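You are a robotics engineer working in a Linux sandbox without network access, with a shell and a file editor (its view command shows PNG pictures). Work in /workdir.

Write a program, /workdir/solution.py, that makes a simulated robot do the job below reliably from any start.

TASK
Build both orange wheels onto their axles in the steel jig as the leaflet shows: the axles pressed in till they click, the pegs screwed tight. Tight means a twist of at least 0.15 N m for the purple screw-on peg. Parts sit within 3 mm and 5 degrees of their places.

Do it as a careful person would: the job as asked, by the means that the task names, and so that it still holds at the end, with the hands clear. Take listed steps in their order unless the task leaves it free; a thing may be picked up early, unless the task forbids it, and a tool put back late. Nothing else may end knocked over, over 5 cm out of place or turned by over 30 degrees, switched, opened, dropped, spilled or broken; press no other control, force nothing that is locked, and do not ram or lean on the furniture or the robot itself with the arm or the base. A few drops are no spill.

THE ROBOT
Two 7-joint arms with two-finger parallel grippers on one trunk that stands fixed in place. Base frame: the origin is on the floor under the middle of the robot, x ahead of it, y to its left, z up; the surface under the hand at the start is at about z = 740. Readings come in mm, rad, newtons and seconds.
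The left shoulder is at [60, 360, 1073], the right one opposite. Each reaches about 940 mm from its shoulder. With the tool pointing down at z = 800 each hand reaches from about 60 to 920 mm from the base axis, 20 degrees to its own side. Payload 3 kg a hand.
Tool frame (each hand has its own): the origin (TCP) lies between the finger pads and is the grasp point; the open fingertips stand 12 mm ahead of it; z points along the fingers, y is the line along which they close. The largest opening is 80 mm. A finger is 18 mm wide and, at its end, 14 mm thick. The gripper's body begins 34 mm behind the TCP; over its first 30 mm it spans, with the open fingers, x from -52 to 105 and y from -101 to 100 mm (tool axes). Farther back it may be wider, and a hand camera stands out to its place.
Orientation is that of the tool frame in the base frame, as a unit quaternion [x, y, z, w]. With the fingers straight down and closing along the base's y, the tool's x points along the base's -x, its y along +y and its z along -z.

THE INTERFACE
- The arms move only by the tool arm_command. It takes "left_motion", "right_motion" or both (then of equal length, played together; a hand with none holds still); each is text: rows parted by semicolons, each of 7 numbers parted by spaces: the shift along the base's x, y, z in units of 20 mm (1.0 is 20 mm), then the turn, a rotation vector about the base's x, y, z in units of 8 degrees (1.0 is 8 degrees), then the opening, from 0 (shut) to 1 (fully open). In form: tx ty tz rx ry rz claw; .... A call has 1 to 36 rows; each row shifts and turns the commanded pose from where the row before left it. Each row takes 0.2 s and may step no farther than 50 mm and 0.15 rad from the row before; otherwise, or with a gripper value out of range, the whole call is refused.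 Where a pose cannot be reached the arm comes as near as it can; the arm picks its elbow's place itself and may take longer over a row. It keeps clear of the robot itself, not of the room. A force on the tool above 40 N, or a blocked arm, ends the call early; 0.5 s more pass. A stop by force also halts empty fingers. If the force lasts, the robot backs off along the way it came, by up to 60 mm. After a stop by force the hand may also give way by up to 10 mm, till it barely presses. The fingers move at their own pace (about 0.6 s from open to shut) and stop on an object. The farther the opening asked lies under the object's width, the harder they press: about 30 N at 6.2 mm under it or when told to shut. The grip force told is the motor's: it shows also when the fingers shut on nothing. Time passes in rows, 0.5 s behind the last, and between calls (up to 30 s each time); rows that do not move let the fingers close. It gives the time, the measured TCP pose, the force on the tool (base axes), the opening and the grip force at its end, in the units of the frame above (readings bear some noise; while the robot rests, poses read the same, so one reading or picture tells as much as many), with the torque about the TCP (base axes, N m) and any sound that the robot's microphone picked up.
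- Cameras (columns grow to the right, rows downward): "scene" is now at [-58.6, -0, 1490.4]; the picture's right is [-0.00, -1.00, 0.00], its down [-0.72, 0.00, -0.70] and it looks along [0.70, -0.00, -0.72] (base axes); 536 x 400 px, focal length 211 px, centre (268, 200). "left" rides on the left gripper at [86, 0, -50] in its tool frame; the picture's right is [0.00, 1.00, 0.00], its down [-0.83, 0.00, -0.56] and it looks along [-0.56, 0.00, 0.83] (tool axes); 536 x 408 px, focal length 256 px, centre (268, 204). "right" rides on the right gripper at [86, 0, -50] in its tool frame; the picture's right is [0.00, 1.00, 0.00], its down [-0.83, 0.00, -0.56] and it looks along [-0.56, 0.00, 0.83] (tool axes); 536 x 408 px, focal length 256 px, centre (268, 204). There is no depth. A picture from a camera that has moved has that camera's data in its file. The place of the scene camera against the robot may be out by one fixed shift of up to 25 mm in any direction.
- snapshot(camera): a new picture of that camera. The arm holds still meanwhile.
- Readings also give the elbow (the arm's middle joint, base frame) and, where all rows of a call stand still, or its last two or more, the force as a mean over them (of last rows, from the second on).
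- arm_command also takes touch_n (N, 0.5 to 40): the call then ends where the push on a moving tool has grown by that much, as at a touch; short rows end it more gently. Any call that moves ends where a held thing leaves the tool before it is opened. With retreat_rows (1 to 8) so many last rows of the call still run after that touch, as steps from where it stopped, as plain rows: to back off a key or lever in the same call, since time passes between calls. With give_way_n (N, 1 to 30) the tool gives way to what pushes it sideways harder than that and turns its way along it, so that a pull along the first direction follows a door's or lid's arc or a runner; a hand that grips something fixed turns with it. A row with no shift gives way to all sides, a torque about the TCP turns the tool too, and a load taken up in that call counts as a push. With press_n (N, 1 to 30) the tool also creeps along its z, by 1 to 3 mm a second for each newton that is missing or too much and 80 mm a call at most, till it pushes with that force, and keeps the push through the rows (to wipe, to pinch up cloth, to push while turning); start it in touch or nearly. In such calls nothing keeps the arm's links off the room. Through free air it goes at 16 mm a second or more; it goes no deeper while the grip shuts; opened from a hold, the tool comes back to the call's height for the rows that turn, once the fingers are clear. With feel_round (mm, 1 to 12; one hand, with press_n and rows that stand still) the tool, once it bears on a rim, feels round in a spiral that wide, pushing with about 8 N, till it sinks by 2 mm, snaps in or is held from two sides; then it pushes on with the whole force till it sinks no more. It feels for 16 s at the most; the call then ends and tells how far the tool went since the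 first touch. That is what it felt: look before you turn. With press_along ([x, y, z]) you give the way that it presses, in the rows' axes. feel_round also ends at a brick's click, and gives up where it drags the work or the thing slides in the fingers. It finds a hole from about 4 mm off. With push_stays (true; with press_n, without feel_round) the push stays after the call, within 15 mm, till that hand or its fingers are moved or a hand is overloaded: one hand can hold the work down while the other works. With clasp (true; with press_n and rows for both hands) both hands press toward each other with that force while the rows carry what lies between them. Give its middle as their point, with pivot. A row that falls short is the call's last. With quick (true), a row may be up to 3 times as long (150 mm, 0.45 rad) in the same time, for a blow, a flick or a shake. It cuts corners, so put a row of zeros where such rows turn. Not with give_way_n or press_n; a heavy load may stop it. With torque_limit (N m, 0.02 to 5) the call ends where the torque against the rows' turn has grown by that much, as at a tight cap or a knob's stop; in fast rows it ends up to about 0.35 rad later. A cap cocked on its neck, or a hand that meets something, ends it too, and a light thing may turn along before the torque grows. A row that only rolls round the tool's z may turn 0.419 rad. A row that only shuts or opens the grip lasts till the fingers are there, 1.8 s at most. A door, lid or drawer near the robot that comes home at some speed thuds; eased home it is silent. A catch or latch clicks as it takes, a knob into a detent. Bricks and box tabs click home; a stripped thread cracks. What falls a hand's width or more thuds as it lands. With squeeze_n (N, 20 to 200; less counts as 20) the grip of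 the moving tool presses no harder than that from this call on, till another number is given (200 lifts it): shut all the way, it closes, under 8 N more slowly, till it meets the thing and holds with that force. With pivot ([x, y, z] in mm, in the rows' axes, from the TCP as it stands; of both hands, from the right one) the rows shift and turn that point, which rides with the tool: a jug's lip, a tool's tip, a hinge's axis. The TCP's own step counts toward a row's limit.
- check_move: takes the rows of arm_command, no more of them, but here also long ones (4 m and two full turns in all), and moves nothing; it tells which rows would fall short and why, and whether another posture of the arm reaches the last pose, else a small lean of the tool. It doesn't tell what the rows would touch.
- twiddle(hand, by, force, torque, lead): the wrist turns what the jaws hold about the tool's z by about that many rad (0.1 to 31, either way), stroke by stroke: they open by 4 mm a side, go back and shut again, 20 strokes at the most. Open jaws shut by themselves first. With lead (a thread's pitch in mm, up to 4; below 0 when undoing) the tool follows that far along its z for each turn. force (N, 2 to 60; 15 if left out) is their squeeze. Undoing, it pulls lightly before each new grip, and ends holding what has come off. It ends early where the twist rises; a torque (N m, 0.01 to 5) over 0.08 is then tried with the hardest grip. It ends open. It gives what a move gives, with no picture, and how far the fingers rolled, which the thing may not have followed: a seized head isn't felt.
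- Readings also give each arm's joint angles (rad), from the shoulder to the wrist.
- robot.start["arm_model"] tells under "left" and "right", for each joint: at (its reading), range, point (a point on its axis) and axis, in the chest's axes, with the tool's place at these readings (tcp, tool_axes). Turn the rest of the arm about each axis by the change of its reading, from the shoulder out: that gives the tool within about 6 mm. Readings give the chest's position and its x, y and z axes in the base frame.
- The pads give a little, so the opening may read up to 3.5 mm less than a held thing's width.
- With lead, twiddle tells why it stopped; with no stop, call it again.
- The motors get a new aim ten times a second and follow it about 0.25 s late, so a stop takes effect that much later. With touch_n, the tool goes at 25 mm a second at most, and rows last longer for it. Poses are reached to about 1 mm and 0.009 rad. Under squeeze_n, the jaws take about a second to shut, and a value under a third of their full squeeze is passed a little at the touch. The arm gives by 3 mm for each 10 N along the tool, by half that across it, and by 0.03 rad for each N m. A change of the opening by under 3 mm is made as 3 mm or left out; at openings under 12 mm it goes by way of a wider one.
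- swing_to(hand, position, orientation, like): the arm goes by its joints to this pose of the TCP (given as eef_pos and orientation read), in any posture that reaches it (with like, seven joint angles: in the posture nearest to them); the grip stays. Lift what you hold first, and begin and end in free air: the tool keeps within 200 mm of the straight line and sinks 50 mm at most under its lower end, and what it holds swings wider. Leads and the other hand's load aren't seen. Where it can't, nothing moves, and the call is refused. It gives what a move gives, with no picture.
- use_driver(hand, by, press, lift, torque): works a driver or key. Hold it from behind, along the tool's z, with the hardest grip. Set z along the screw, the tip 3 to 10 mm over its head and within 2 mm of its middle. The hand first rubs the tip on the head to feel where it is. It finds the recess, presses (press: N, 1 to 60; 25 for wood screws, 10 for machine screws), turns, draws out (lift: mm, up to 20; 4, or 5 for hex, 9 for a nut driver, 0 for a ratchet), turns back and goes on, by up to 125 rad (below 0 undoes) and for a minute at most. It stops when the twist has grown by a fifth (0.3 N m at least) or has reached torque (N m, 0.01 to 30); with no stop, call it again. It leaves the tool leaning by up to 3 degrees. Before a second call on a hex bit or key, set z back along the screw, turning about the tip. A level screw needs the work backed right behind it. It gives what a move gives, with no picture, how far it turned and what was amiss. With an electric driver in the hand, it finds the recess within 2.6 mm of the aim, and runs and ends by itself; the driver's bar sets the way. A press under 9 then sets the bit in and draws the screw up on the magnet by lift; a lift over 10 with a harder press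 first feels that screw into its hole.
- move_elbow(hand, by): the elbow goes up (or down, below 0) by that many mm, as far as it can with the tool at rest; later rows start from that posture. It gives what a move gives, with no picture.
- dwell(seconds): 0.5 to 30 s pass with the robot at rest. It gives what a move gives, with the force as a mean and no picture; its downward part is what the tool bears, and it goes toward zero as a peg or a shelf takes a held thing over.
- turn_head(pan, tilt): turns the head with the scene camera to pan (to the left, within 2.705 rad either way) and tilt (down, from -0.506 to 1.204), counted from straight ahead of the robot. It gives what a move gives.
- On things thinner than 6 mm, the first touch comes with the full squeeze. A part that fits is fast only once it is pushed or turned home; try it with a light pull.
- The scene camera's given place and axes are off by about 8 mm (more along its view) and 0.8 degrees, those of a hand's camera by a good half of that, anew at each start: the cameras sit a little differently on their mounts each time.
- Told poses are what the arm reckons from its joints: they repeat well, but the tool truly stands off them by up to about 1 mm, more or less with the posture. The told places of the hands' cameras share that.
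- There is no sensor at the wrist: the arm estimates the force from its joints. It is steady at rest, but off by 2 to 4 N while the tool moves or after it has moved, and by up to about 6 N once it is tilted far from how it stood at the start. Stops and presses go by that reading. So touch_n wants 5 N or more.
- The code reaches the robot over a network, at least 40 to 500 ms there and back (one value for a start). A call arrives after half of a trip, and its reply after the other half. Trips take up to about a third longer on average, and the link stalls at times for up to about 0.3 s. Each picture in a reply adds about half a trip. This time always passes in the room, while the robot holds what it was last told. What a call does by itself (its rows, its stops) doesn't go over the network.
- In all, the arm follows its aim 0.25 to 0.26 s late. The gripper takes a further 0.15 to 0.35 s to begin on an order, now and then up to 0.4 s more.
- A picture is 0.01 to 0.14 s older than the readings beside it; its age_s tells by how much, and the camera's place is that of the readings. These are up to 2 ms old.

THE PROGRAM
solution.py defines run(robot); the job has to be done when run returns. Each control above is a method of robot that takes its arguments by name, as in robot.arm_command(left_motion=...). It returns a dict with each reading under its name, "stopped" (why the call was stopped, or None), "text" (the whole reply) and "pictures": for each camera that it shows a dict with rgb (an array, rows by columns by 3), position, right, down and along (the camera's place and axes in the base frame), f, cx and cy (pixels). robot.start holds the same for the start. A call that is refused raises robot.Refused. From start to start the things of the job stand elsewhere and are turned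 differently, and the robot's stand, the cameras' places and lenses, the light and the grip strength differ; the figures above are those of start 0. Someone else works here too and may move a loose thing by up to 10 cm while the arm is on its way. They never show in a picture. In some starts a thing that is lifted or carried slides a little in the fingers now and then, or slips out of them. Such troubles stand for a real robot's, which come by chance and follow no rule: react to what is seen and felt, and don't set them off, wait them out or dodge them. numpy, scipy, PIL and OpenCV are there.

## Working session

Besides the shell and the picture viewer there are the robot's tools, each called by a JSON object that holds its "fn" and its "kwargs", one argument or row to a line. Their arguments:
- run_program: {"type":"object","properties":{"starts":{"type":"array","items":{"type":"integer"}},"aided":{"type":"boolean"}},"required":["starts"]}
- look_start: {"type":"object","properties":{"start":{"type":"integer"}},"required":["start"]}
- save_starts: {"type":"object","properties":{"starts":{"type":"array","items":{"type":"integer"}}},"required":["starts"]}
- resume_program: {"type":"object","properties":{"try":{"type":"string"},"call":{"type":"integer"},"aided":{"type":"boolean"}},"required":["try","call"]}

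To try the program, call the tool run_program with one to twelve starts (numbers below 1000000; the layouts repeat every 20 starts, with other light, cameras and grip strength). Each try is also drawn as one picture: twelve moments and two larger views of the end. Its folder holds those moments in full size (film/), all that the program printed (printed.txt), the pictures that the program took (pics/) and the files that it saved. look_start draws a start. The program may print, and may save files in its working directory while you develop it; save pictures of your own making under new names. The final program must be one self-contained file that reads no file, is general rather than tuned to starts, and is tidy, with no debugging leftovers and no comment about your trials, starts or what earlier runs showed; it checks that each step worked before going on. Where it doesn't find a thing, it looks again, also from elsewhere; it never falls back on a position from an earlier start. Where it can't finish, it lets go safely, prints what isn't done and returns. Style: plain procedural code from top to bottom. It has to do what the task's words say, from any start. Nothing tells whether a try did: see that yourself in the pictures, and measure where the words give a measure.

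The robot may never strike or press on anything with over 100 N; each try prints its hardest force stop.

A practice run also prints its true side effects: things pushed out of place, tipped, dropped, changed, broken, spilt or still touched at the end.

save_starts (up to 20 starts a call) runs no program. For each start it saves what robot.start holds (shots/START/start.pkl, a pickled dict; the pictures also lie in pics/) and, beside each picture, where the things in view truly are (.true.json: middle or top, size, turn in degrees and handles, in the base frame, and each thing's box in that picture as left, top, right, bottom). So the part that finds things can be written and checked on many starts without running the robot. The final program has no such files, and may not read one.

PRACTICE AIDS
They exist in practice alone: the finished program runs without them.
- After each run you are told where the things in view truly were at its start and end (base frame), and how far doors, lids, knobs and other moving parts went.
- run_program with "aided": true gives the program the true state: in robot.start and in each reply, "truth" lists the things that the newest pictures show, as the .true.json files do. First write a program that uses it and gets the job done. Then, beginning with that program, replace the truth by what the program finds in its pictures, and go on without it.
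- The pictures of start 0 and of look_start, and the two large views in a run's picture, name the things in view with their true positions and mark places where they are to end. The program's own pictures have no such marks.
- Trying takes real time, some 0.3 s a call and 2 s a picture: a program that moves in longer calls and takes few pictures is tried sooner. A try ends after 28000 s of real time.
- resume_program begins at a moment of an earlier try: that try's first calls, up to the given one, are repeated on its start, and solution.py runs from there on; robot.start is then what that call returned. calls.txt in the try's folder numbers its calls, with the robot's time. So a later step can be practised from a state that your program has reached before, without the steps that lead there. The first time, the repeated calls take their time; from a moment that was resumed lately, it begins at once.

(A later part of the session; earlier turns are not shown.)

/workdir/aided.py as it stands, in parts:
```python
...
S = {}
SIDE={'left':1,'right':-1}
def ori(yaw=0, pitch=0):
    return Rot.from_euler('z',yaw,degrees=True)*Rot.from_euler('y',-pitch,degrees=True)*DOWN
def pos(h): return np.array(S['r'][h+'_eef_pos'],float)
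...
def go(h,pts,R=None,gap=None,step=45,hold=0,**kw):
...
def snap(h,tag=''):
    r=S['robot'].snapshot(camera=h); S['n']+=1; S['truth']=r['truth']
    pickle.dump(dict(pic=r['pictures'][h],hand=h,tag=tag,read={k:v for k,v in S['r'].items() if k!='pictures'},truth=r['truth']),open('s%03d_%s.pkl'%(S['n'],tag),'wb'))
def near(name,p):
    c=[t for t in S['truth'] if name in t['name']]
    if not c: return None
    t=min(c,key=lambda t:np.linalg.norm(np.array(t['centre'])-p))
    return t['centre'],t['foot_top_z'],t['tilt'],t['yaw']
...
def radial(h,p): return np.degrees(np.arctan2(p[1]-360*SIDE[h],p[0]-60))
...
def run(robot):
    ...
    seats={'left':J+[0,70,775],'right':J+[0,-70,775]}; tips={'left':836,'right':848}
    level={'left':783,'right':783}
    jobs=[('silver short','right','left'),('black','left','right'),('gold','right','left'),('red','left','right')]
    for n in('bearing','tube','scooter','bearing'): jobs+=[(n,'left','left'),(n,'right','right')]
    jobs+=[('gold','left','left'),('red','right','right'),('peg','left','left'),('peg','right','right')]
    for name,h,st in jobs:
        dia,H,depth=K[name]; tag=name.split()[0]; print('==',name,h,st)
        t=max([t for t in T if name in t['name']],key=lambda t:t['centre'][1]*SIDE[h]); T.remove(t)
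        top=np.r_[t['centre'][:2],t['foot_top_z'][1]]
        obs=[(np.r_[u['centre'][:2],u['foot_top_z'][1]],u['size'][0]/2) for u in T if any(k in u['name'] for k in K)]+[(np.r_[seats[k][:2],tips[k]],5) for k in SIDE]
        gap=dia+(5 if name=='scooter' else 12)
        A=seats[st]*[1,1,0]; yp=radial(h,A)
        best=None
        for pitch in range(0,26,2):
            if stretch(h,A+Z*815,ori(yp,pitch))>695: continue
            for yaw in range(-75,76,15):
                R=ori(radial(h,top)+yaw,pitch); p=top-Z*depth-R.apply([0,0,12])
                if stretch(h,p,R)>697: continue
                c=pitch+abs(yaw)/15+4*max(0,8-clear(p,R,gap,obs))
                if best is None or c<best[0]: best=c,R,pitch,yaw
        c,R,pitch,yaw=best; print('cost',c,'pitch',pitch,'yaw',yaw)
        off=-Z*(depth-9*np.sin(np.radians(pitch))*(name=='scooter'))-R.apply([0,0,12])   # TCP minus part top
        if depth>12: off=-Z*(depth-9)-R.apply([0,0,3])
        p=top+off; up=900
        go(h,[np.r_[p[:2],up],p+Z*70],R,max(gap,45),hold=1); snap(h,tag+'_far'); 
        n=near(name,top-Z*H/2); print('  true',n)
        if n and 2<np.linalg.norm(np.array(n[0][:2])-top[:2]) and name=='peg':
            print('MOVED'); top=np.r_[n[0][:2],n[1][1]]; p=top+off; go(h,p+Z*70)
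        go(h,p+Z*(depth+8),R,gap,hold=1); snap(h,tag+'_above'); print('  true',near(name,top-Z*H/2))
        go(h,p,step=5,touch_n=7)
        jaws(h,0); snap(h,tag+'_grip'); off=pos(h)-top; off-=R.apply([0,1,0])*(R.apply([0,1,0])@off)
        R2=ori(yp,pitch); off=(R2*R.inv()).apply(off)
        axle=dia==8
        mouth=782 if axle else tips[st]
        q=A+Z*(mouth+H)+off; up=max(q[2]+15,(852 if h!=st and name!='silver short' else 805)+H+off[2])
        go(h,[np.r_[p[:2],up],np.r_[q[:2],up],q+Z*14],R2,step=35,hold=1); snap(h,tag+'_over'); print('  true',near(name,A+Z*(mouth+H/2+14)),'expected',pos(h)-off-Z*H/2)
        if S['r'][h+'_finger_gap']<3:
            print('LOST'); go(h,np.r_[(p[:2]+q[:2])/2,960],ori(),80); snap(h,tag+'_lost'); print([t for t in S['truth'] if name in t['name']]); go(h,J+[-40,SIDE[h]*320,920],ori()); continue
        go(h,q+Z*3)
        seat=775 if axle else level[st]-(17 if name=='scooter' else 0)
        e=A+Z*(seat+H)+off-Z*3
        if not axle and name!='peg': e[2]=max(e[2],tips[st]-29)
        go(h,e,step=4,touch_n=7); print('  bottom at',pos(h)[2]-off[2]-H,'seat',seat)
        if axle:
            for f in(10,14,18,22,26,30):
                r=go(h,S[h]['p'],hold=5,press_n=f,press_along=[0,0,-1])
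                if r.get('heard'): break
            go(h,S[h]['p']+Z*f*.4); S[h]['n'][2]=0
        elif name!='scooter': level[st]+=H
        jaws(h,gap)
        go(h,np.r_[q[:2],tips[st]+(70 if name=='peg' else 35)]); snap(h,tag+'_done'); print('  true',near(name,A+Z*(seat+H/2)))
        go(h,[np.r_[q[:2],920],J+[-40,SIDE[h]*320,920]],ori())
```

{"fn": "run_program", "kwargs": {
  "starts": [1,5,10],
  "aided": true
}}

```text
start 1: the program ran to its end; ended at 321 s after 271 calls; force stops 0; side effects: none; picture: runs/007_start1/film.png
truly, at the start (base frame, mm): short gold spacer middle [646.0, 231.0, 764.0], turned -90.0 degrees; blue wheel bearing middle [571.0, 231.0, 763.0], turned -90.0 degrees; short gold spacer middle [646.0, -159.0, 764.0], turned -90.0 degrees; blue wheel bearing middle [571.0, 301.0, 763.0], turned -90.0 degrees; silver core tube middle [571.0, 371.0, 765.0], turned -90.0 degrees; orange scooter wheel middle [746.0, 316.0, 774.0], turned -90.0 degrees; long red spacer middle [646.0, 301.0, 767.0], turned -90.0 degrees; blue wheel bearing middle [571.0, -159.0, 763.0], turned -90.0 degrees; long red spacer middle [646.0, -229.0, 767.0], turned -90.0 degrees; blue wheel bearing middle [571.0, -229.0, 763.0], turned -90.0 degrees; silver core tube middle [571.0, -299.0, 765.0], turned -90.0 degrees; orange scooter wheel middle [746.0, -244.0, 774.0], turned -90.0 degrees; silver short axle middle [751.0, -124.0, 782.0], turned -90.0 degrees; purple screw-on peg middle [588.0, 409.0, 775.0], turned -175.0 degrees; black long axle middle [751.0, 196.0, 788.0], turned -90.0 degrees; purple screw-on peg middle [634.0, -342.0, 775.0], turned 150.0 degrees
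truly, at the end (base frame, mm): blue wheel bearing middle [616.0, 106.0, 812.0], turned -98.0 degrees; orange scooter wheel middle [616.0, 106.0, 804.0], turned -110.0 degrees; blue wheel bearing middle [616.0, -34.0, 818.0], turned -81.0 degrees; long red spacer middle [616.0, -34.0, 829.0], turned -75.0 degrees; orange scooter wheel middle [616.0, -34.0, 810.0], turned -69.0 degrees; purple screw-on peg middle [616.0, 106.0, 855.0], turned 155.0 degrees; black long axle middle [616.0, -34.0, 811.0], turned -112.0 degrees; purple screw-on peg middle [616.0, -34.0, 867.0], turned 178.0 degrees; teal t-shirt middle [776.0, -488.0, 775.0], its own corners (two of the hem, then the upper outer ends) [[781.0, -407.0, 742.0], [799.0, -483.0, 741.0], [678.0, -504.0, 741.0], [849.0, -427.0, 743.0]], the middle of its top edge [724.0, -580.0, 742.0], 17% lying open; steel wheel jig middle [616.0, 36.0, 767.0], turned -90.0 degrees; wheel board middle [666.0, 36.0, 754.0], turned -90.0 degrees
l  [588. 409. 788.] e [-0.5 -0.1 -0.3] [ 4.  0. -0.] F [0.7, -0.3, 0.4] g 33.2 24.0 t 292.0 477  
l  [615.5 106.2 885.7] e [-0.4  0.4  0.1] [-0. -2. -7.] F [-0.2, 0.1, 0.3] g 33.2 23.9 t 295.6 487  
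  true ([616.0, 106.0, 874.0], [851.0, 897.0], 0, 155.0) expected [615.56124945 106.38928532 873.1       ]
l  [615.5 106.2 874.7] e [-0.5  0.3  0.3] [-0. -2. -4.] F [0.1, -0.4, 0.7] g 33.2 24.4 t 296.6 490  
l {'touch_n': 7} [615.5 106.2 857.7] e [-0.1  0.6 10.3] [-0. -2. -4.] F [0.6, -0.8, 0.3] g 33.2 24.0 t 297.9 495 stopped in row 4 (left hand): the force on the tool changed by as much as was asked; the commanded pose now li 
  bottom at 832.3 seat 825
l  [615.5 106.2 868. ] e [-0.1  0.6  0. ] [-0. -2. -4.] F [0.3, -0.8, 0.9] g 47.1 0.2 t 299.1 500  
l  [615.5 106.2 906. ] e [-0.2  0.8 -0.4] [-0. -2. -6.] F [0.5, 0.9, 0.2] g 47.1 0.1 t 299.9 500  
  true ([616.0, 106.0, 855.0], [832.0, 878.0], 0, 155.0)
l  [576. 356. 920.] e [-0.2 -0.6  0.7] [ 0. -2.  0.] F [0.2, -0.1, 0.3] g 47.1 0.1 t 302.9 503  
== peg right right
cost 0.0 pitch 0 yaw 0
r  [ 634. -342.  858.] e [-0.8 -0.5  0.4] [-2. -2. -3.] F [-0.5, -0.1, 0.2] g 46.8 0.0 t 305.0 506  
  true ([634.0, -342.0, 775.0], [752.0, 798.0], 0, 150.0)
r  [ 634. -342.  818.] e [-1.  -0.9 -0.1] [-2. -2. -1.] F [0.3, -0.9, 1.7] g 46.8 0.1 t 306.2 508  
  true ([634.0, -342.0, 775.0], [752.0, 798.0], 0, 150.0)
r {'touch_n': 7} [ 634. -342.  788.] e [-0.6  0.1  0.1] [-2. -2. -3.] F [0.4, 1.1, 0.6] g 46.8 0.0 t 308.2 511  
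r  [ 634. -342.  788.] e [-0.8  0.2 -0.1] [-2. -2. -3.] F [0.4, 1.1, 1.3] g 33.8 23.7 t 309.9 517  
r  [615.3 -34.4 897.9] e [-1.4  0.1 -0.4] [ 4. -1. -2.] F [0.5, -0.9, -1.4] g 33.8 24.1 t 313.7 528  
  true ([614.0, -34.0, 885.0], [861.0, 908.0], 0, 179.0) expected [614.58437425 -33.8987302  884.6       ]
r  [615.3 -34.4 886.9] e [-1.3 -0.1  0.3] [ 3. -3. -2.] F [-0.7, -0.3, 0.8] g 33.8 23.7 t 314.7 530  
r {'touch_n': 7} [615.3 -34.4 869.9] e [-0.1  0.  10.6] [ 2. -3. -2.] F [1.8, 1.3, 0.7] g 33.8 24.0 t 316.1 535 stopped in row 4 (right hand): the force on the tool changed by as much as was asked; the commanded pose now l 
  bottom at 844.6 seat 837
r  [615.3 -34.4 880.5] e [-1.1  0.2 -0.1] [ 2. -3. -2.] F [-0.1, 0.7, 1.1] g 46.8 0.1 t 317.3 541  
r  [615.3 -34.4 918. ] e [-1.  -0.5  0.2] [ 2. -3. -2.] F [0.0, -0.1, -0.3] g 46.8 0.2 t 318.1 542  
  true ([616.0, -34.0, 867.0], [844.0, 890.0], 0, 178.0)
r  [ 576. -284.  920.] e [-1.   0.7 -0.1] [4. 0. 4.] F [0.9, 0.3, 0.1] g 46.8 0.1 t 321.1 545

start 5: the program ran to its end; ended at 306 s after 271 calls; force stops 0; side effects: none; picture: runs/007_start5/film.png
truly, at the start (base frame, mm): short gold spacer middle [746.0, 281.0, 764.0], turned -90.0 degrees; blue wheel bearing middle [671.0, 281.0, 763.0], turned -90.0 degrees; short gold spacer middle [746.0, -109.0, 764.0], turned -90.0 degrees; blue wheel bearing middle [671.0, 351.0, 763.0], turned -90.0 degrees; silver core tube middle [671.0, 421.0, 765.0], turned -90.0 degrees; orange scooter wheel middle [846.0, 366.0, 774.0], turned -90.0 degrees; long red spacer middle [746.0, 351.0, 767.0], turned -90.0 degrees; blue wheel bearing middle [671.0, -109.0, 763.0], turned -90.0 degrees; long red spacer middle [746.0, -179.0, 767.0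], turned -90.0 degrees; blue wheel bearing middle [671.0, -179.0, 763.0], turned -90.0 degrees; silver core tube middle [671.0, -249.0, 765.0], turned -90.0 degrees; orange scooter wheel middle [846.0, -194.0, 774.0], turned -90.0 degrees; silver short axle middle [851.0, -74.0, 782.0], turned -90.0 degrees; purple screw-on peg middle [842.0, 505.0, 757.0], turned 176.0 degrees; black long axle middle [851.0, 246.0, 788.0], turned -90.0 degrees; purple screw-on peg middle [746.0, -249.0, 775.0], turned -90.0 degrees
truly, at the end (base frame, mm): short gold spacer middle [716.0, 156.0, 820.0], turned -90.0 degrees; blue wheel bearing middle [716.0, 157.0, 812.0], turned -104.0 degrees; orange scooter wheel middle [716.0, 157.0, 804.0], turned -108.0 degrees; blue wheel bearing middle [716.0, 16.0, 818.0], turned -76.0 degrees; long red spacer middle [716.0, 16.0, 829.0], turned -87.0 degrees; orange scooter wheel middle [716.0, 16.0, 810.0], turned -70.0 degrees; silver short axle middle [716.0, 156.0, 805.0], turned -71.0 degrees; purple screw-on peg middle [661.0, 66.0, 776.0], turned 110.0 degrees; black long axle middle [716.0, 16.0, 811.0], turned -107.0 degrees; purple screw-on peg middle [716.0, 16.0, 867.0], turned -70.0 degrees; teal t-shirt middle [876.0, -437.0, 775.0], its own corners (two of the hem, then the upper outer ends) [[881.0, -357.0, 742.0], [899.0, -433.0, 741.0], [778.0, -454.0, 741.0], [949.0, -377.0, 743.0]], the middle of its top edge [824.0, -530.0, 742.0], 17% lying open; steel wheel jig middle [716.0, 86.0, 767.0], turned -90.0 degrees; wheel board middle [766.0, 86.0, 754.0], turned -90.0 degrees
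9 439  
l  [841.7 504.9 770. ] e [-0.1  0.1  1.8] [ 1. -2. -1.] F [-3.2, 2.6, 5.2] g 45.9 19.4 t 279.6 440  
l  [715.6 156.1 887.8] e [-0.6  0.7  0.3] [-3. -2.  2.] F [-1.3, 1.7, 0.6] g 45.9 19.6 t 283.7 448  
  true ([717.0, 156.0, 873.0], [849.0, 897.0], 90, 162.0) expected [715.37555589 156.68321128 873.3       ]
l  [715.6 156.1 876.8] e [-0.8  0.5  0.4] [-0. -2.  2.] F [-2.3, 1.8, 2.2] g 45.9 19.6 t 284.6 451  
l {'touch_n': 7} [715.6 156.1 859.8] e [-0.4  0.3  7.5] [-0. -2.  1.] F [-1.9, 1.2, 1.0] g 45.9 19.3 t 286.3 458 stopped in row 5 (left hand): the force on the tool changed by as much as was asked; the commanded pose now li 
  bottom at 829.5 seat 825
l  [715.6 156.1 867.3] e [-0.4  0.3 -0.1] [-0. -2.  1.] F [-1.9, 1.0, 1.0] g 46.9 0.0 t 287.7 467  
l  [715.6 156.1 906. ] e [-1.   0.7 -1.2] [-2. -2.  1.] F [-0.8, -1.0, -0.5] g 46.9 0.1 t 288.5 471  
  true ([679.0, 81.0, 804.0], [779.0, 830.0], 61, 134.0)
l  [676. 406. 920.] e [-0.4 -0.7  1.5] [-6. -2. -4.] F [-2.7, 0.2, 2.9] g 46.9 0.0 t 290.6 481  
== peg right right
cost 0.0 pitch 0 yaw 0
r  [ 746. -249.  858.] e [-0.6  0.  -0.3] [2. 2. 4.] F [0.5, 1.9, 0.3] g 47.4 0.0 t 291.9 483  
  true ([746.0, -249.0, 775.0], [752.0, 798.0], 0, -90.0)
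r  [ 746. -249.  818.] e [-0.2  0.3 -0.4] [2. 0. 4.] F [-0.7, 1.4, -0.7] g 47.4 0.0 t 293.0 485  
  true ([746.0, -249.0, 775.0], [752.0, 798.0], 0, -90.0)
r {'touch_n': 7} [ 746. -249.  788.] e [-0.2  0.3 -0.3] [2. 0. 3.] F [0.0, -0.6, 0.8] g 47.4 0.0 t 294.9 488  
r  [ 746. -249.  788.] e [-0.2  0.3 -0.3] [2. 0. 3.] F [-0.1, -0.4, 0.8] g 34.2 23.3 t 296.6 497  
r  [715.9  15.9 897.7] e [-0.6  0.3  0.2] [ 4. -1.  2.] F [0.1, 0.8, -1.1] g 34.2 22.8 t 300.1 507  
  true ([716.0, 16.0, 885.0], [862.0, 908.0], 0, -69.0) expected [715.42971628  16.27434958 885.2       ]
r  [715.9  15.9 886.7] e [-0.5  0.2 -0.5] [3. 1. 1.] F [1.4, 1.2, 0.7] g 34.2 23.1 t 301.0 509  
r {'touch_n': 7} [715.9  15.9 869.7] e [ 0.   0.3 10.4] [ 4. -1.  1.] F [-0.6, 0.4, -1.0] g 34.2 23.0 t 302.3 515 stopped in row 4 (right hand): the force on the tool changed by as much as was asked; the commanded pose now l 
  bottom at 844.4 seat 837
r  [715.9  15.9 880.1] e [0.  0.2 0. ] [ 4. -1.  1.] F [-0.7, 0.4, -1.0] g 47.4 0.1 t 303.4 520  
r  [715.9  15.9 918. ] e [-1.  -0.3 -0.4] [ 4. -1.  1.] F [0.3, 0.2, 0.6] g 47.4 0.1 t 304.2 520  
  true ([716.0, 16.0, 867.0], [844.0, 890.0], 0, -70.0)
r  [ 676. -234.  920.] e [-0.5 -0.7  0.5] [ 6. -2.  6.] F [-0.2, 2.5, -0.3] g 47.4 0.1 t 306.3 523

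start 10: the program ran to its end; ended at 410 s after 271 calls; force stops 0; side effects: none; picture: runs/007_start10/film.png
truly, at the start (base frame, mm): short gold spacer middle [596.0, 131.0, 764.0], turned -90.0 degrees; blue wheel bearing middle [521.0, 131.0, 763.0], turned -90.0 degrees; short gold spacer middle [596.0, -259.0, 764.0], turned -90.0 degrees; blue wheel bearing middle [521.0, 201.0, 763.0], turned -90.0 degrees; silver core tube middle [521.0, 271.0, 765.0], turned -90.0 degrees; orange scooter wheel middle [696.0, 216.0, 774.0], turned -90.0 degrees; long red spacer middle [596.0, 201.0, 767.0], turned -90.0 degrees; blue wheel bearing middle [521.0, -259.0, 763.0], turned -90.0 degrees; long red spacer middle [596.0, -329.0, 767.0], turned -90.0 degrees; blue wheel bearing middle [521.0, -329.0, 763.0], turned -90.0 degrees; silver core tube middle [521.0, -399.0, 765.0], turned -90.0 degrees; orange scooter wheel middle [696.0, -344.0, 774.0], turned -90.0 degrees; silver short axle middle [701.0, -224.0, 782.0], turned -90.0 degrees; purple screw-on peg middle [576.0, 266.0, 775.0], turned 142.0 degrees; black long axle middle [701.0, 96.0, 788.0], turned -90.0 degrees; purple screw-on peg middle [571.0, -420.0, 775.0], turned 124.0 degrees
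truly, at the end (base frame, mm): blue wheel bearing middle [566.0, 6.0, 812.0], turned -103.0 degrees; orange scooter wheel middle [566.0, 5.0, 804.0], turned -113.0 degrees; blue wheel bearing middle [566.0, -134.0, 818.0], turned -79.0 degrees; long red spacer middle [566.0, -134.0, 829.0], turned -69.0 degrees; orange scooter wheel middle [566.0, -135.0, 810.0], turned -68.0 degrees; purple screw-on peg middle [566.0, 6.0, 855.0], turned 117.0 degrees; black long axle middle [566.0, -134.0, 811.0], turned -113.0 degrees; purple screw-on peg middle [566.0, -134.0, 867.0], turned 154.0 degrees; teal t-shirt middle [726.0, -588.0, 775.0], its own corners (two of the hem, then the upper outer ends) [[731.0, -507.0, 742.0], [749.0, -583.0, 741.0], [628.0, -604.0, 741.0], [799.0, -527.0, 743.0]], the middle of its top edge [674.0, -680.0, 742.0], 17% lying open; steel wheel jig middle [566.0, -64.0, 767.0], turned -90.0 degrees; wheel board middle [616.0, -64.0, 754.0], turned -90.0 degrees
6 -0.4] [-1.  4.  2.] F [-0.9, 0.1, 1.0] g 34.2 32.3 t 373.5 573  
l  [566.2   5.9 885.6] e [ 0.8 -0.6 -0.3] [-3.  5.  3.] F [-0.4, -0.2, -0.6] g 34.2 32.0 t 377.6 585  
  true ([567.0, 6.0, 873.0], [850.0, 896.0], 0, 118.0) expected [566.83127778   5.41803886 872.7       ]
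l  [566.2   5.9 874.6] e [ 0.6 -0.6  0.2] [-2.  5.  3.] F [1.4, 0.0, -0.3] g 34.2 31.7 t 379.4 588  
l {'touch_n': 7} [566.2   5.9 857.6] e [ 0.4 -0.3 10.6] [-2.  4.  2.] F [-0.4, -1.0, 0.4] g 34.2 32.2 t 381.1 593 stopped in row 4 (left hand): the force on the tool changed by as much as was asked; the commanded pose now li 
  bottom at 832.6 seat 825
l  [566.2   5.9 868.2] e [ 0.4 -0.3  0. ] [-2.  4.  2.] F [-0.2, -1.1, 0.5] g 47.2 0.0 t 382.6 599  
l  [566.2   5.9 906. ] e [-0.1 -0.5  0.5] [-5.  3.  2.] F [-1.1, 0.0, 0.1] g 47.2 0.0 t 383.9 600  
  true ([566.0, 6.0, 855.0], [832.0, 878.0], 0, 117.0)
l  [526. 256. 920.] e [ 0.4  0.3 -0.7] [-6. -2.  4.] F [-0.2, -1.2, 0.6] g 47.2 0.1 t 386.9 603  
== peg right right
cost 0.0 pitch 0 yaw 0
r  [ 571. -420.  858.] e [-0.7  0.3  0. ] [-2. -2.  5.] F [-1.4, 0.2, -1.8] g 47.2 0.0 t 389.4 605  
  true ([571.0, -420.0, 775.0], [752.0, 798.0], 0, 124.0)
r  [ 571. -420.  818.] e [-0.7  0.4 -0.1] [-2.  0.  5.] F [-1.1, 1.1, 0.0] g 47.2 0.1 t 391.2 607  
  true ([571.0, -420.0, 775.0], [752.0, 798.0], 0, 124.0)
r {'touch_n': 7} [ 571. -420.  788.] e [-0.5  0.  -0.2] [-2. -2.  4.] F [1.7, 0.9, 0.1] g 47.2 0.0 t 393.9 611  
r  [ 571. -420.  788.] e [-0.6 -0.3  0. ] [-4. -2.  4.] F [1.0, 0.4, -0.4] g 34.6 32.5 t 395.9 614  
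r  [ 565.5 -134.2  898. ] e [-0.6  0.3  0.4] [ 4. -1.  1.] F [0.5, -0.6, -1.1] g 34.6 32.0 t 400.5 624  
  true ([566.0, -133.0, 885.0], [862.0, 908.0], 0, 154.0) expected [ 565.41215834 -133.67124944  885.4       ]
r  [ 565.5 -134.2  887. ] e [-0.5  0.6  0.4] [-4. -1.  1.] F [-0.1, -0.7, -0.7] g 34.6 32.6 t 402.2 627  
r {'touch_n': 7} [ 565.5 -134.2  870. ] e [ 0.1 -0.4 10.5] [-4.  1.  1.] F [-0.5, -0.3, -1.1] g 34.6 31.3 t 403.9 631 stopped in row 4 (right hand): the force on the tool changed by as much as was asked; the commanded pose now l 
  bottom at 844.5 seat 837
r  [ 565.5 -134.2  880.5] e [0.2 1.  0. ] [-4. -1.  1.] F [-0.1, -1.3, -0.7] g 46.6 0.0 t 405.5 635  
r  [ 565.5 -134.2  918. ] e [-0.6  0.3  0.2] [-4. -1.  1.] F [-0.3, -0.2, -3.7] g 46.6 0.1 t 406.6 637  
  true ([566.0, -134.0, 867.0], [844.0, 890.0], 0, 154.0)
r  [ 526. -384.  920.] e [-0.6  1.   0.2] [ 4. -4.  2.] F [0.5, 2.6, -0.4] g 46.6 0.0 t 409.6 640
```

```bash
cd /workdir; for D in $(ls -d runs/* | tail -3); do echo $D; grep -E '^(==|cost|  bottom|MOVED|LOST)|expected|heard' $D/printed.txt | sed -e 's/.*press_n.: \([0-9]*\).*\(heard.*\)/press \1 \2/' | tr '\n' ' ' | sed 's/==/\n/g' | cut -c1-260; tail -1 $D/printed.txt; done
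```

```text
runs/007_start1

 silver short right left cost 0.0 pitch 0 yaw 0   true ([617.0, 107.0, 827.0], [797.0, 857.0], 0, -69.0) expected [617.19052195 107.07299142 826.9       ]   bottom at 780.3000000000001 seat 775 press 18 heard', 'snap')] 
 black left right cost 0.0 pitch 0 yaw 0   true ([616.0, -34.0, 832.0], [796.0, 869.0], 1, -112.0) expected [615.64122863 -34.38748935 832.3       ]   bottom at 776.3 seat 775 press 18 heard', 'snap')] 
 gold right left cost 0.0 pitch 0 yaw 0   true ([616.0, 107.0, 854.0], [849.0, 858.0], 0, -68.0) expected [616.20845261 107.17183258 853.8       ]   bottom at 823.0 seat 783 
 red left right cost 0.0 pitch 0 yaw 0   true ([615.0, -35.0, 870.0], [862.0, 878.0], 1, -119.0) expected [615.53213971 -34.32277527 869.8       ]   bottom at 846.4 seat 783 
 bearing left left cost 0.0 pitch 0 yaw 0   true ([616.0, 105.0, 854.0], [850.0, 857.0], 0, -107.0) expected [616.14941744 104.93174095 853.6       ]   bottom at 834.9000000000001 seat 792 
 bearing right right cost 0.0 pitch 0 yaw 0   true ([616.0, -33.0, 866.0], [862.0, 869.0], 0, -73.0) expected [615.87432607 -33.21505342 865.5       ]   bottom at 805.6999999999999 seat 798 
 tube left left cost 3.0 pitch 0 yaw 45   true ([616.0, 105.0, 856.0], [850.0, 861.0], 1, -163.0) expected [616.20830517 105.19620591 855.4       ]   bottom at 834.1999999999999 seat 799 
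 tube right right cost 0.0 pitch 0 yaw 0   true ([616.0, -34.0, 867.0], [861.0, 872.0], 1, -68.0) expected [615.97914845 -33.76042735 866.6       ]   bottom at 807.0 seat 805 
 scooter left left cost 0.0 pitch 0 yaw 0   true ([616.0, 105.0, 862.0], [850.0, 875.0], 0, -110.0) expected [616.64372668 105.65412486 862.1       ]   bottom at 791.7 seat 792 
 scooter right right cost 0.0 pitch 0 yaw 0   true ([616.0, -34.0, 874.0], [862.0, 887.0], 0, -69.0) expected [615.35337362 -33.69280612 874.2       ]   bottom at 797.9 seat 798 
 bearing left left cost 0.0 pitch 0 yaw 0   true ([615.0, 106.0, 854.0], [850.0, 857.0], 0, -100.0) expected [615.73185545 105.73976388 853.8       ]   bottom at 815.9000000000001 seat 809 
 bearing right right cost 0.0 pitch 0 yaw 0   true ([616.0, -34.0, 865.0], [862.0, 869.0], 0, -81.0) expected [616.01979458 -33.88839382 865.1       ]   bottom at 821.6 seat 815 
 gold left left cost 0.0 pitch 0 yaw 0   true ([616.0, 105.0, 854.0], [850.0, 859.0], 0, -97.0) expected [615.58883113 105.35941887 854.1       ]   bottom at 814.6 seat 816 
 red right right cost 0.0 pitch 0 yaw 0   true ([615.0, -34.0, 870.0], [862.0, 877.0], 0, -73.0) expected [615.0072389  -33.96805777 869.3       ]   bottom at 821.9 seat 822 
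 peg left left cost 0.0 pitch 0 yaw 0   true ([616.0, 106.0, 874.0], [851.0, 897.0], 0, 155.0) expected [615.56124945 106.38928532 873.1       ]   bottom at 832.3 seat 825 
 peg right right cost 0.0 pitch 0 yaw 0   true ([614.0, -34.0, 885.0], [861.0, 908.0], 0, 179.0) expected [614.58437425 -33.8987302  884.6       ]   bottom at 844.6 seat 837 
r  [ 576. -284.  920.] e [-1.   0.7 -0.1] [4. 0. 4.] F [0.9, 0.3, 0.1] g 46.8 0.1 t 321.1 545  
runs/007_start10

 silver short right left cost 0.0 pitch 0 yaw 0   true ([566.0, 6.0, 826.0], [796.0, 857.0], 0, -66.0) expected [566.42858253   5.70367827 826.5       ]   bottom at 776.0 seat 775 press 18 heard', 'snap')] 
 black left right cost 0.0 pitch 0 yaw 0   true ([566.0, -135.0, 832.0], [796.0, 869.0], 0, -112.0) expected [ 565.46375308 -135.26698423  832.5       ]   bottom at 776.2 seat 775 press 18 heard', 'snap')] 
 gold right left cost 0.0 pitch 0 yaw 0   true ([566.0, 6.0, 855.0], [851.0, 860.0], 0, -66.0) expected [566.06112681   5.3272182  855.3       ]   bottom at 793.8 seat 783 
 red left right cost 0.0 pitch 0 yaw 0   true ([566.0, -135.0, 870.0], [862.0, 877.0], 1, -113.0) expected [ 565.30230371 -134.90224908  869.6       ]   bottom at 846.1 seat 783 
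 bearing left left cost 0.0 pitch 0 yaw 0   true ([566.0, 5.0, 854.0], [850.0, 857.0], 0, -107.0) expected [566.23283665   5.08690874 853.6       ]   bottom at 822.5 seat 792 
 bearing right right cost 0.0 pitch 0 yaw 0   true ([566.0, -134.0, 865.0], [862.0, 869.0], 0, -70.0) expected [ 565.84842874 -133.96769783  865.2       ]   bottom at 806.5 seat 798 
 tube left left cost 0.0 pitch 0 yaw 0   true ([567.0, 6.0, 854.0], [849.0, 859.0], 0, -113.0) expected [566.49529034   5.84321585 854.3       ]   bottom at 823.3 seat 799 
 tube right right cost 0.0 pitch 0 yaw 0   true ([566.0, -134.0, 866.0], [861.0, 872.0], 0, -61.0) expected [ 565.8692123  -134.11375103  866.3       ]   bottom at 805.1999999999999 seat 805 
 scooter left left cost 0.0 pitch 0 yaw 0   true ([567.0, 6.0, 862.0], [850.0, 875.0], 0, -112.0) expected [566.67334129   5.38861104 862.2       ]   bottom at 791.8 seat 792 
 scooter right right cost 0.0 pitch 0 yaw 0   true ([566.0, -134.0, 874.0], [861.0, 886.0], 0, -68.0) expected [ 565.37246261 -134.68897915  873.4       ]   bottom at 798.0 seat 798 
 bearing left left cost 0.0 pitch 0 yaw 0   true ([566.0, 6.0, 853.0], [850.0, 857.0], 0, -98.0) expected [566.07096948   5.63019131 853.2       ]   bottom at 815.7 seat 809 
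 bearing right right cost 0.0 pitch 0 yaw 0   true ([566.0, -134.0, 866.0], [862.0, 869.0], 0, -78.0) expected [ 566.41058985 -134.18459821  865.7       ]   bottom at 822.2 seat 815 
 gold left left cost 0.0 pitch 0 yaw 0   true ([567.0, 5.0, 854.0], [850.0, 859.0], 1, -106.0) expected [566.56501105   5.34424128 854.3       ]   bottom at 815.6 seat 816 
 red right right cost 0.0 pitch 0 yaw 0   true ([565.0, -133.0, 869.0], [862.0, 877.0], 1, -69.0) expected [ 565.46971173 -133.40087974  868.8       ]   bottom at 821.6999999999999 seat 822 
 peg left left cost 0.0 pitch 0 yaw 0   true ([567.0, 6.0, 873.0], [850.0, 896.0], 0, 118.0) expected [566.83127778   5.41803886 872.7       ]   bottom at 832.6 seat 825 
 peg right right cost 0.0 pitch 0 yaw 0   true ([566.0, -133.0, 885.0], [862.0, 908.0], 0, 154.0) expected [ 565.41215834 -133.67124944  885.4       ]   bottom at 844.5 seat 837 
r  [ 526. -384.  920.] e [-0.6  1.   0.2] [ 4. -4.  2.] F [0.5, 2.6, -0.4] g 46.6 0.0 t 409.6 640  
runs/007_start5

 silver short right left cost 20.0 pitch 20 yaw 0   true ([717.0, 156.0, 826.0], [796.0, 857.0], 0, -72.0) expected [716.74975324 155.55376931 826.6       ]   bottom at 776.3 seat 775 press 18 heard', 'snap')] 
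 black left right cost 6.0 pitch 6 yaw 0   true ([716.0, 16.0, 833.0], [796.0, 869.0], 0, -109.0) expected [715.88832801  15.59148653 833.        ]   bottom at 776.3000000000001 seat 775 press 18 heard', 'snap')] 
 gold right left cost 18.0 pitch 18 yaw 0   true ([716.0, 156.0, 855.0], [850.0, 859.0], 1, -71.0) expected [715.54011407 155.15533363 854.4       ]   bottom at 794.2 seat 783 
 red left right cost 0.0 pitch 0 yaw 0   true ([715.0, 16.0, 870.0], [862.0, 877.0], 1, -117.0) expected [715.48855438  16.25356294 869.5       ]   bottom at 804.4000000000001 seat 783 
 bearing left left cost 0.0 pitch 0 yaw 0   true ([716.0, 156.0, 853.0], [850.0, 857.0], 0, -106.0) expected [716.50452101 155.72969164 853.        ]   bottom at 834.4 seat 792 
 bearing right right cost 0.0 pitch 0 yaw 0   true ([717.0, 16.0, 866.0], [862.0, 870.0], 0, -76.0) expected [716.19714096  16.01299543 865.7       ]   bottom at 846.6999999999999 seat 798 
 tube left left cost 0.0 pitch 0 yaw 0   true ([716.0, 156.0, 855.0], [850.0, 860.0], 0, -113.0) expected [715.89051385 155.60294996 855.3       ]   bottom at 798.9 seat 799 
 tube right right cost 0.0 pitch 0 yaw 0   true ([717.0, 17.0, 868.0], [863.0, 873.0], 0, -73.0) expected [717.0015969   16.69969578 867.6       ]   bottom at 845.9 seat 805 
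 scooter left left cost 2.0 pitch 2 yaw 0   true ([716.0, 156.0, 862.0], [850.0, 874.0], 0, -108.0) expected [716.18267517 156.68099736 861.9       ]   bottom at 792.0 seat 792 
 scooter right right cost 8.0 pitch 8 yaw 0   true ([716.0, 17.0, 874.0], [862.0, 887.0], 0, -72.0) expected [715.70440327  16.74764578 874.1       ]   bottom at 797.9 seat 798 
 bearing left left cost 0.0 pitch 0 yaw 0   true ([715.0, 156.0, 853.0], [850.0, 857.0], 0, -100.0) expected [715.63308109 155.89641991 852.9       ]   bottom at 815.8 seat 809 
 bearing right right cost 0.0 pitch 0 yaw 0   true ([716.0, 17.0, 866.0], [863.0, 870.0], 0, -82.0) expected [715.88897641  17.12173038 866.1       ]   bottom at 845.9 seat 815 
 gold left left cost 0.0 pitch 0 yaw 0   true ([716.0, 156.0, 854.0], [850.0, 859.0], 1, -90.0) expected [715.64434671 155.82401413 854.2       ]   bottom at 815.5 seat 816 
 red right right cost 1.0 pitch 0 yaw 15   true ([716.0, 16.0, 870.0], [863.0, 878.0], 1, -89.0) expected [715.50587058  16.4887307  870.3       ]   bottom at 821.7 seat 822 
 peg left left cost 6.0 pitch 6 yaw 0   true ([717.0, 156.0, 873.0], [849.0, 897.0], 90, 162.0) expected [715.37555589 156.68321128 873.3       ]   bottom at 829.5 seat 825 
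 peg right right cost 0.0 pitch 0 yaw 0   true ([716.0, 16.0, 885.0], [862.0, 908.0], 0, -69.0) expected [715.42971628  16.27434958 885.2       ]   bottom at 844.4 seat 837 
r  [ 676. -234.  920.] e [-0.5 -0.7  0.5] [ 6. -2.  6.] F [-0.2, 2.5, -0.3] g 47.4 0.1 t 306.3 523  
```

```bash
cd /workdir; python3 - <<'E'
import json,pickle,numpy as np
from PIL import Image,ImageDraw
ims=[]
for s in range(20):
    t=json.load(open(f'shots/{s}/pics/000_scene.true.json'))['things']
    W=np.mean([x['centre'] for x in t if 'scooter' in x['name']],axis=0)-[80,0,0]
    print(s,W[:2],[(np.subtract(x['centre'],W*[1,1,0]).astype(int).tolist(),x['yaw'],x['tilt']) for x in t if 'peg' in x['name']],[x['name'] for x in t if x.get('tilt') and 'peg' not in x['name']])
    if s in(5,6,12,13,15,17,19,18):
        d=pickle.load(open(f'shots/{s}/start.pkl','rb'))['pictures']
        im=Image.fromarray(d['scene']['rgb'][100:290,118:418]).resize((750,475),Image.BICUBIC); ImageDraw.Draw(im).text((3,3),str(s),fill=(255,0,0)); ims.append(np.array(im))
Image.fromarray(np.vstack([np.hstack(ims[i:i+2]) for i in range(0,8,2)])).save('pics/a.png')
E
```

```text
0 [616.  36.] [([67, 375, 775], 31.0, 0), ([-37, -350, 775], 171.0, 0)] []
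1 [666.  36.] [([-78, 373, 775], -175.0, 0), ([-32, -378, 775], 150.0, 0)] []
2 [666.  36.] [([-141, 304, 775], -80.0, 0), ([-20, -335, 775], -90.0, 0)] []
3 [666.  36.] [([41, 99, 775], 33.0, 0), ([-20, -335, 775], -90.0, 0)] []
4 [616. -14.] [([77, 106, 775], 50.0, 0), ([19, -378, 775], -74.0, 0)] []
5 [766.  86.] [([76, 419, 757], 176.0, 90), ([-20, -335, 775], -90.0, 0)] []
6 [616.  86.] [([42, 110, 775], -83.0, 0), ([26, -424, 757], -176.0, 90)] []
7 [716.  36.] [([-51, 359, 775], 16.0, 0), ([-45, -335, 775], -56.0, 0)] []
8 [716.  86.] [([-41, 347, 775], 95.0, 0), ([106, -376, 775], -73.0, 0)] []
9 [766. -14.] [([-20, 335, 775], -90.0, 0), ([-20, -324, 775], 69.0, 0)] []
10 [616. -64.] [([-40, 330, 775], 142.0, 0), ([-45, -356, 775], 124.0, 0)] []
11 [616. -64.] [([-102, 374, 775], -162.0, 0), ([58, -378, 775], 123.0, 0)] []
12 [766.  36.] [([-192, 328, 757], 89.0, 90), ([-32, -368, 775], -97.0, 0)] []
13 [666.  36.] [([-197, 370, 757], -95.0, 90), ([-20, -335, 775], -90.0, 0)] []
14 [716. -64.] [([-41, 356, 775], 142.0, 0), ([-18, -311, 775], 66.0, 0)] []
15 [616.  86.] [([42, 117, 775], -143.0, 0), ([-192, -93, 757], 92.0, 90)] []
16 [616.  36.] [([-148, 270, 775], -144.0, 0), ([-41, -344, 775], 99.0, 0)] []
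17 [716. -64.] [([-101, 427, 757], 5.0, 90), ([3, -379, 775], -94.0, 0)] []
18 [616. -64.] [([28, 122, 775], -95.0, 0), ([-40, -323, 775], 103.0, 0)] []
19 [616. -64.] [([12, 419, 757], 177.0, 90), ([-35, -377, 775], 93.0, 0)] []
```

View /workdir/pics/a.png

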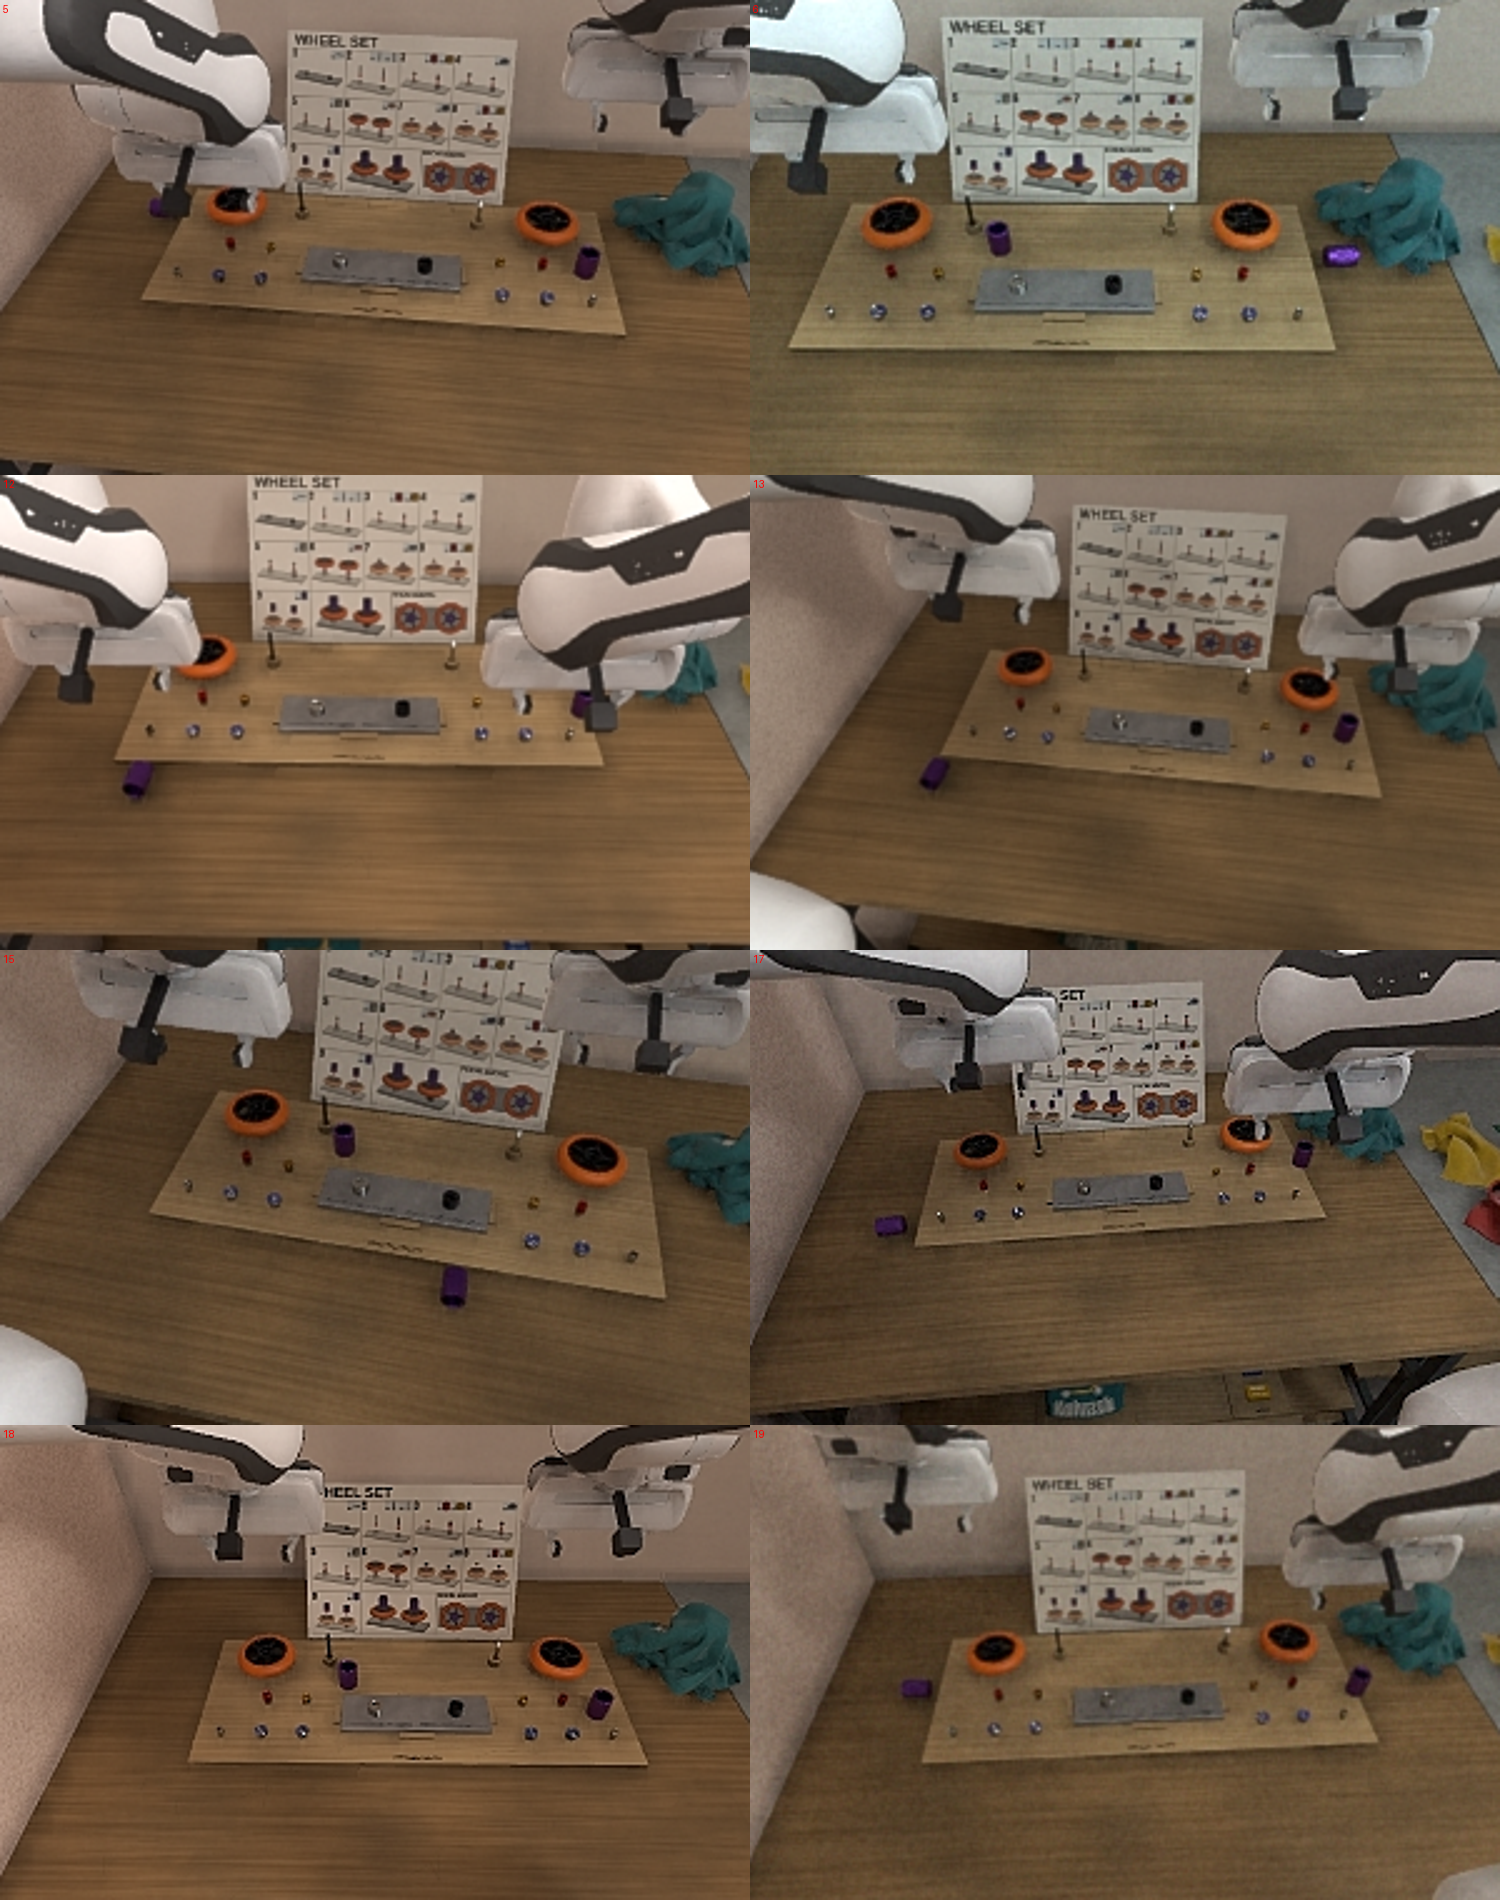

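```bash
cd /workdir; python3 - <<'E'
s=open('aided.py').read()
s=s.replace("S = {}\n","S = {}\nimport builtins\ndef print(*a):\n    with open('log.txt','a') as f: builtins.print(*a,file=f)\nRNG=np.random.default_rng()\n",1)
s=s.replace("""        go(h,q+Z*3)
""","""        inj=np.r_[RNG.normal(0,.7,2),0]; print('  inject',inj.round(1))
        go(h,q+Z*3+inj); print('  offset',(pos(h)-q)[:2].round(1))
""")
s=s.replace("""        go(h,e,step=4,touch_n=7); print('  bottom at',pos(h)[2]-off[2]-H,'seat',seat)
""","""        r=go(h,e+inj,step=4,touch_n=11); b=pos(h)[2]-off[2]-H; print('  bottom at',round(b,1),'seat',seat,'in',round(mouth-b,1),(pos(h)-q)[:2].round(1))
        if r['stopped'] and mouth-b<(2.8 if name=='peg' else 5 if axle else 30 if name=='scooter' else 8):
            snap(h,tag+'_stuck')
            r=go(h,S[h]['p'],hold=2,press_n=10,press_along=[0,0,-1],feel_round=3); S[h]['p']=pos(h); S[h]['n'][:3]=0
            b=pos(h)[2]-off[2]-H; print('  felt',r['stopped'],r['text'].split('time_s')[0],'in',round(mouth-b,1),(pos(h)-q)[:2].round(1)); snap(h,tag+'_felt'); print('  felt true',near(name,A+Z*(b+H/2)))
            if not axle: go(h,S[h]['p']+Z*4); S[h]['p']=pos(h)
""")
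s=s.replace("for f in(10,14,18,22,26,30):","for f in(16,20,25):")
s=s.replace("go(h,S[h]['p']+Z*f*.4); S[h]['n'][2]=0","go(h,S[h]['p']+Z*f*.4); S[h]['n'][2]=0; S[h]['p'][2]=pos(h)[2]")
s=s.replace("""        top=np.r_[t['centre'][:2],t['foot_top_z'][1]]
""","""        top=np.r_[t['centre'][:2],t['foot_top_z'][1]]
        if t['tilt']>45:
            for yaw in(-80,-30,30,80):
                go(h,[np.r_[top[:2],900],top+Z*60],ori(radial(h,top)+yaw),80,hold=1); snap(h,'lying')
            go(h,[np.r_[top[:2],920],J+[-40,SIDE[h]*320,920]],ori()); continue
""")
s=s.replace("""        if n and 2<np.linalg.norm(np.array(n[0][:2])-top[:2]) and name=='peg':""","""        if n and 3<np.linalg.norm(np.array(n[0][:2])-top[:2])<130:""")
open('aided.py','w').write(s)
E
cp aided.py solution.py
```

```text
(no output)
```

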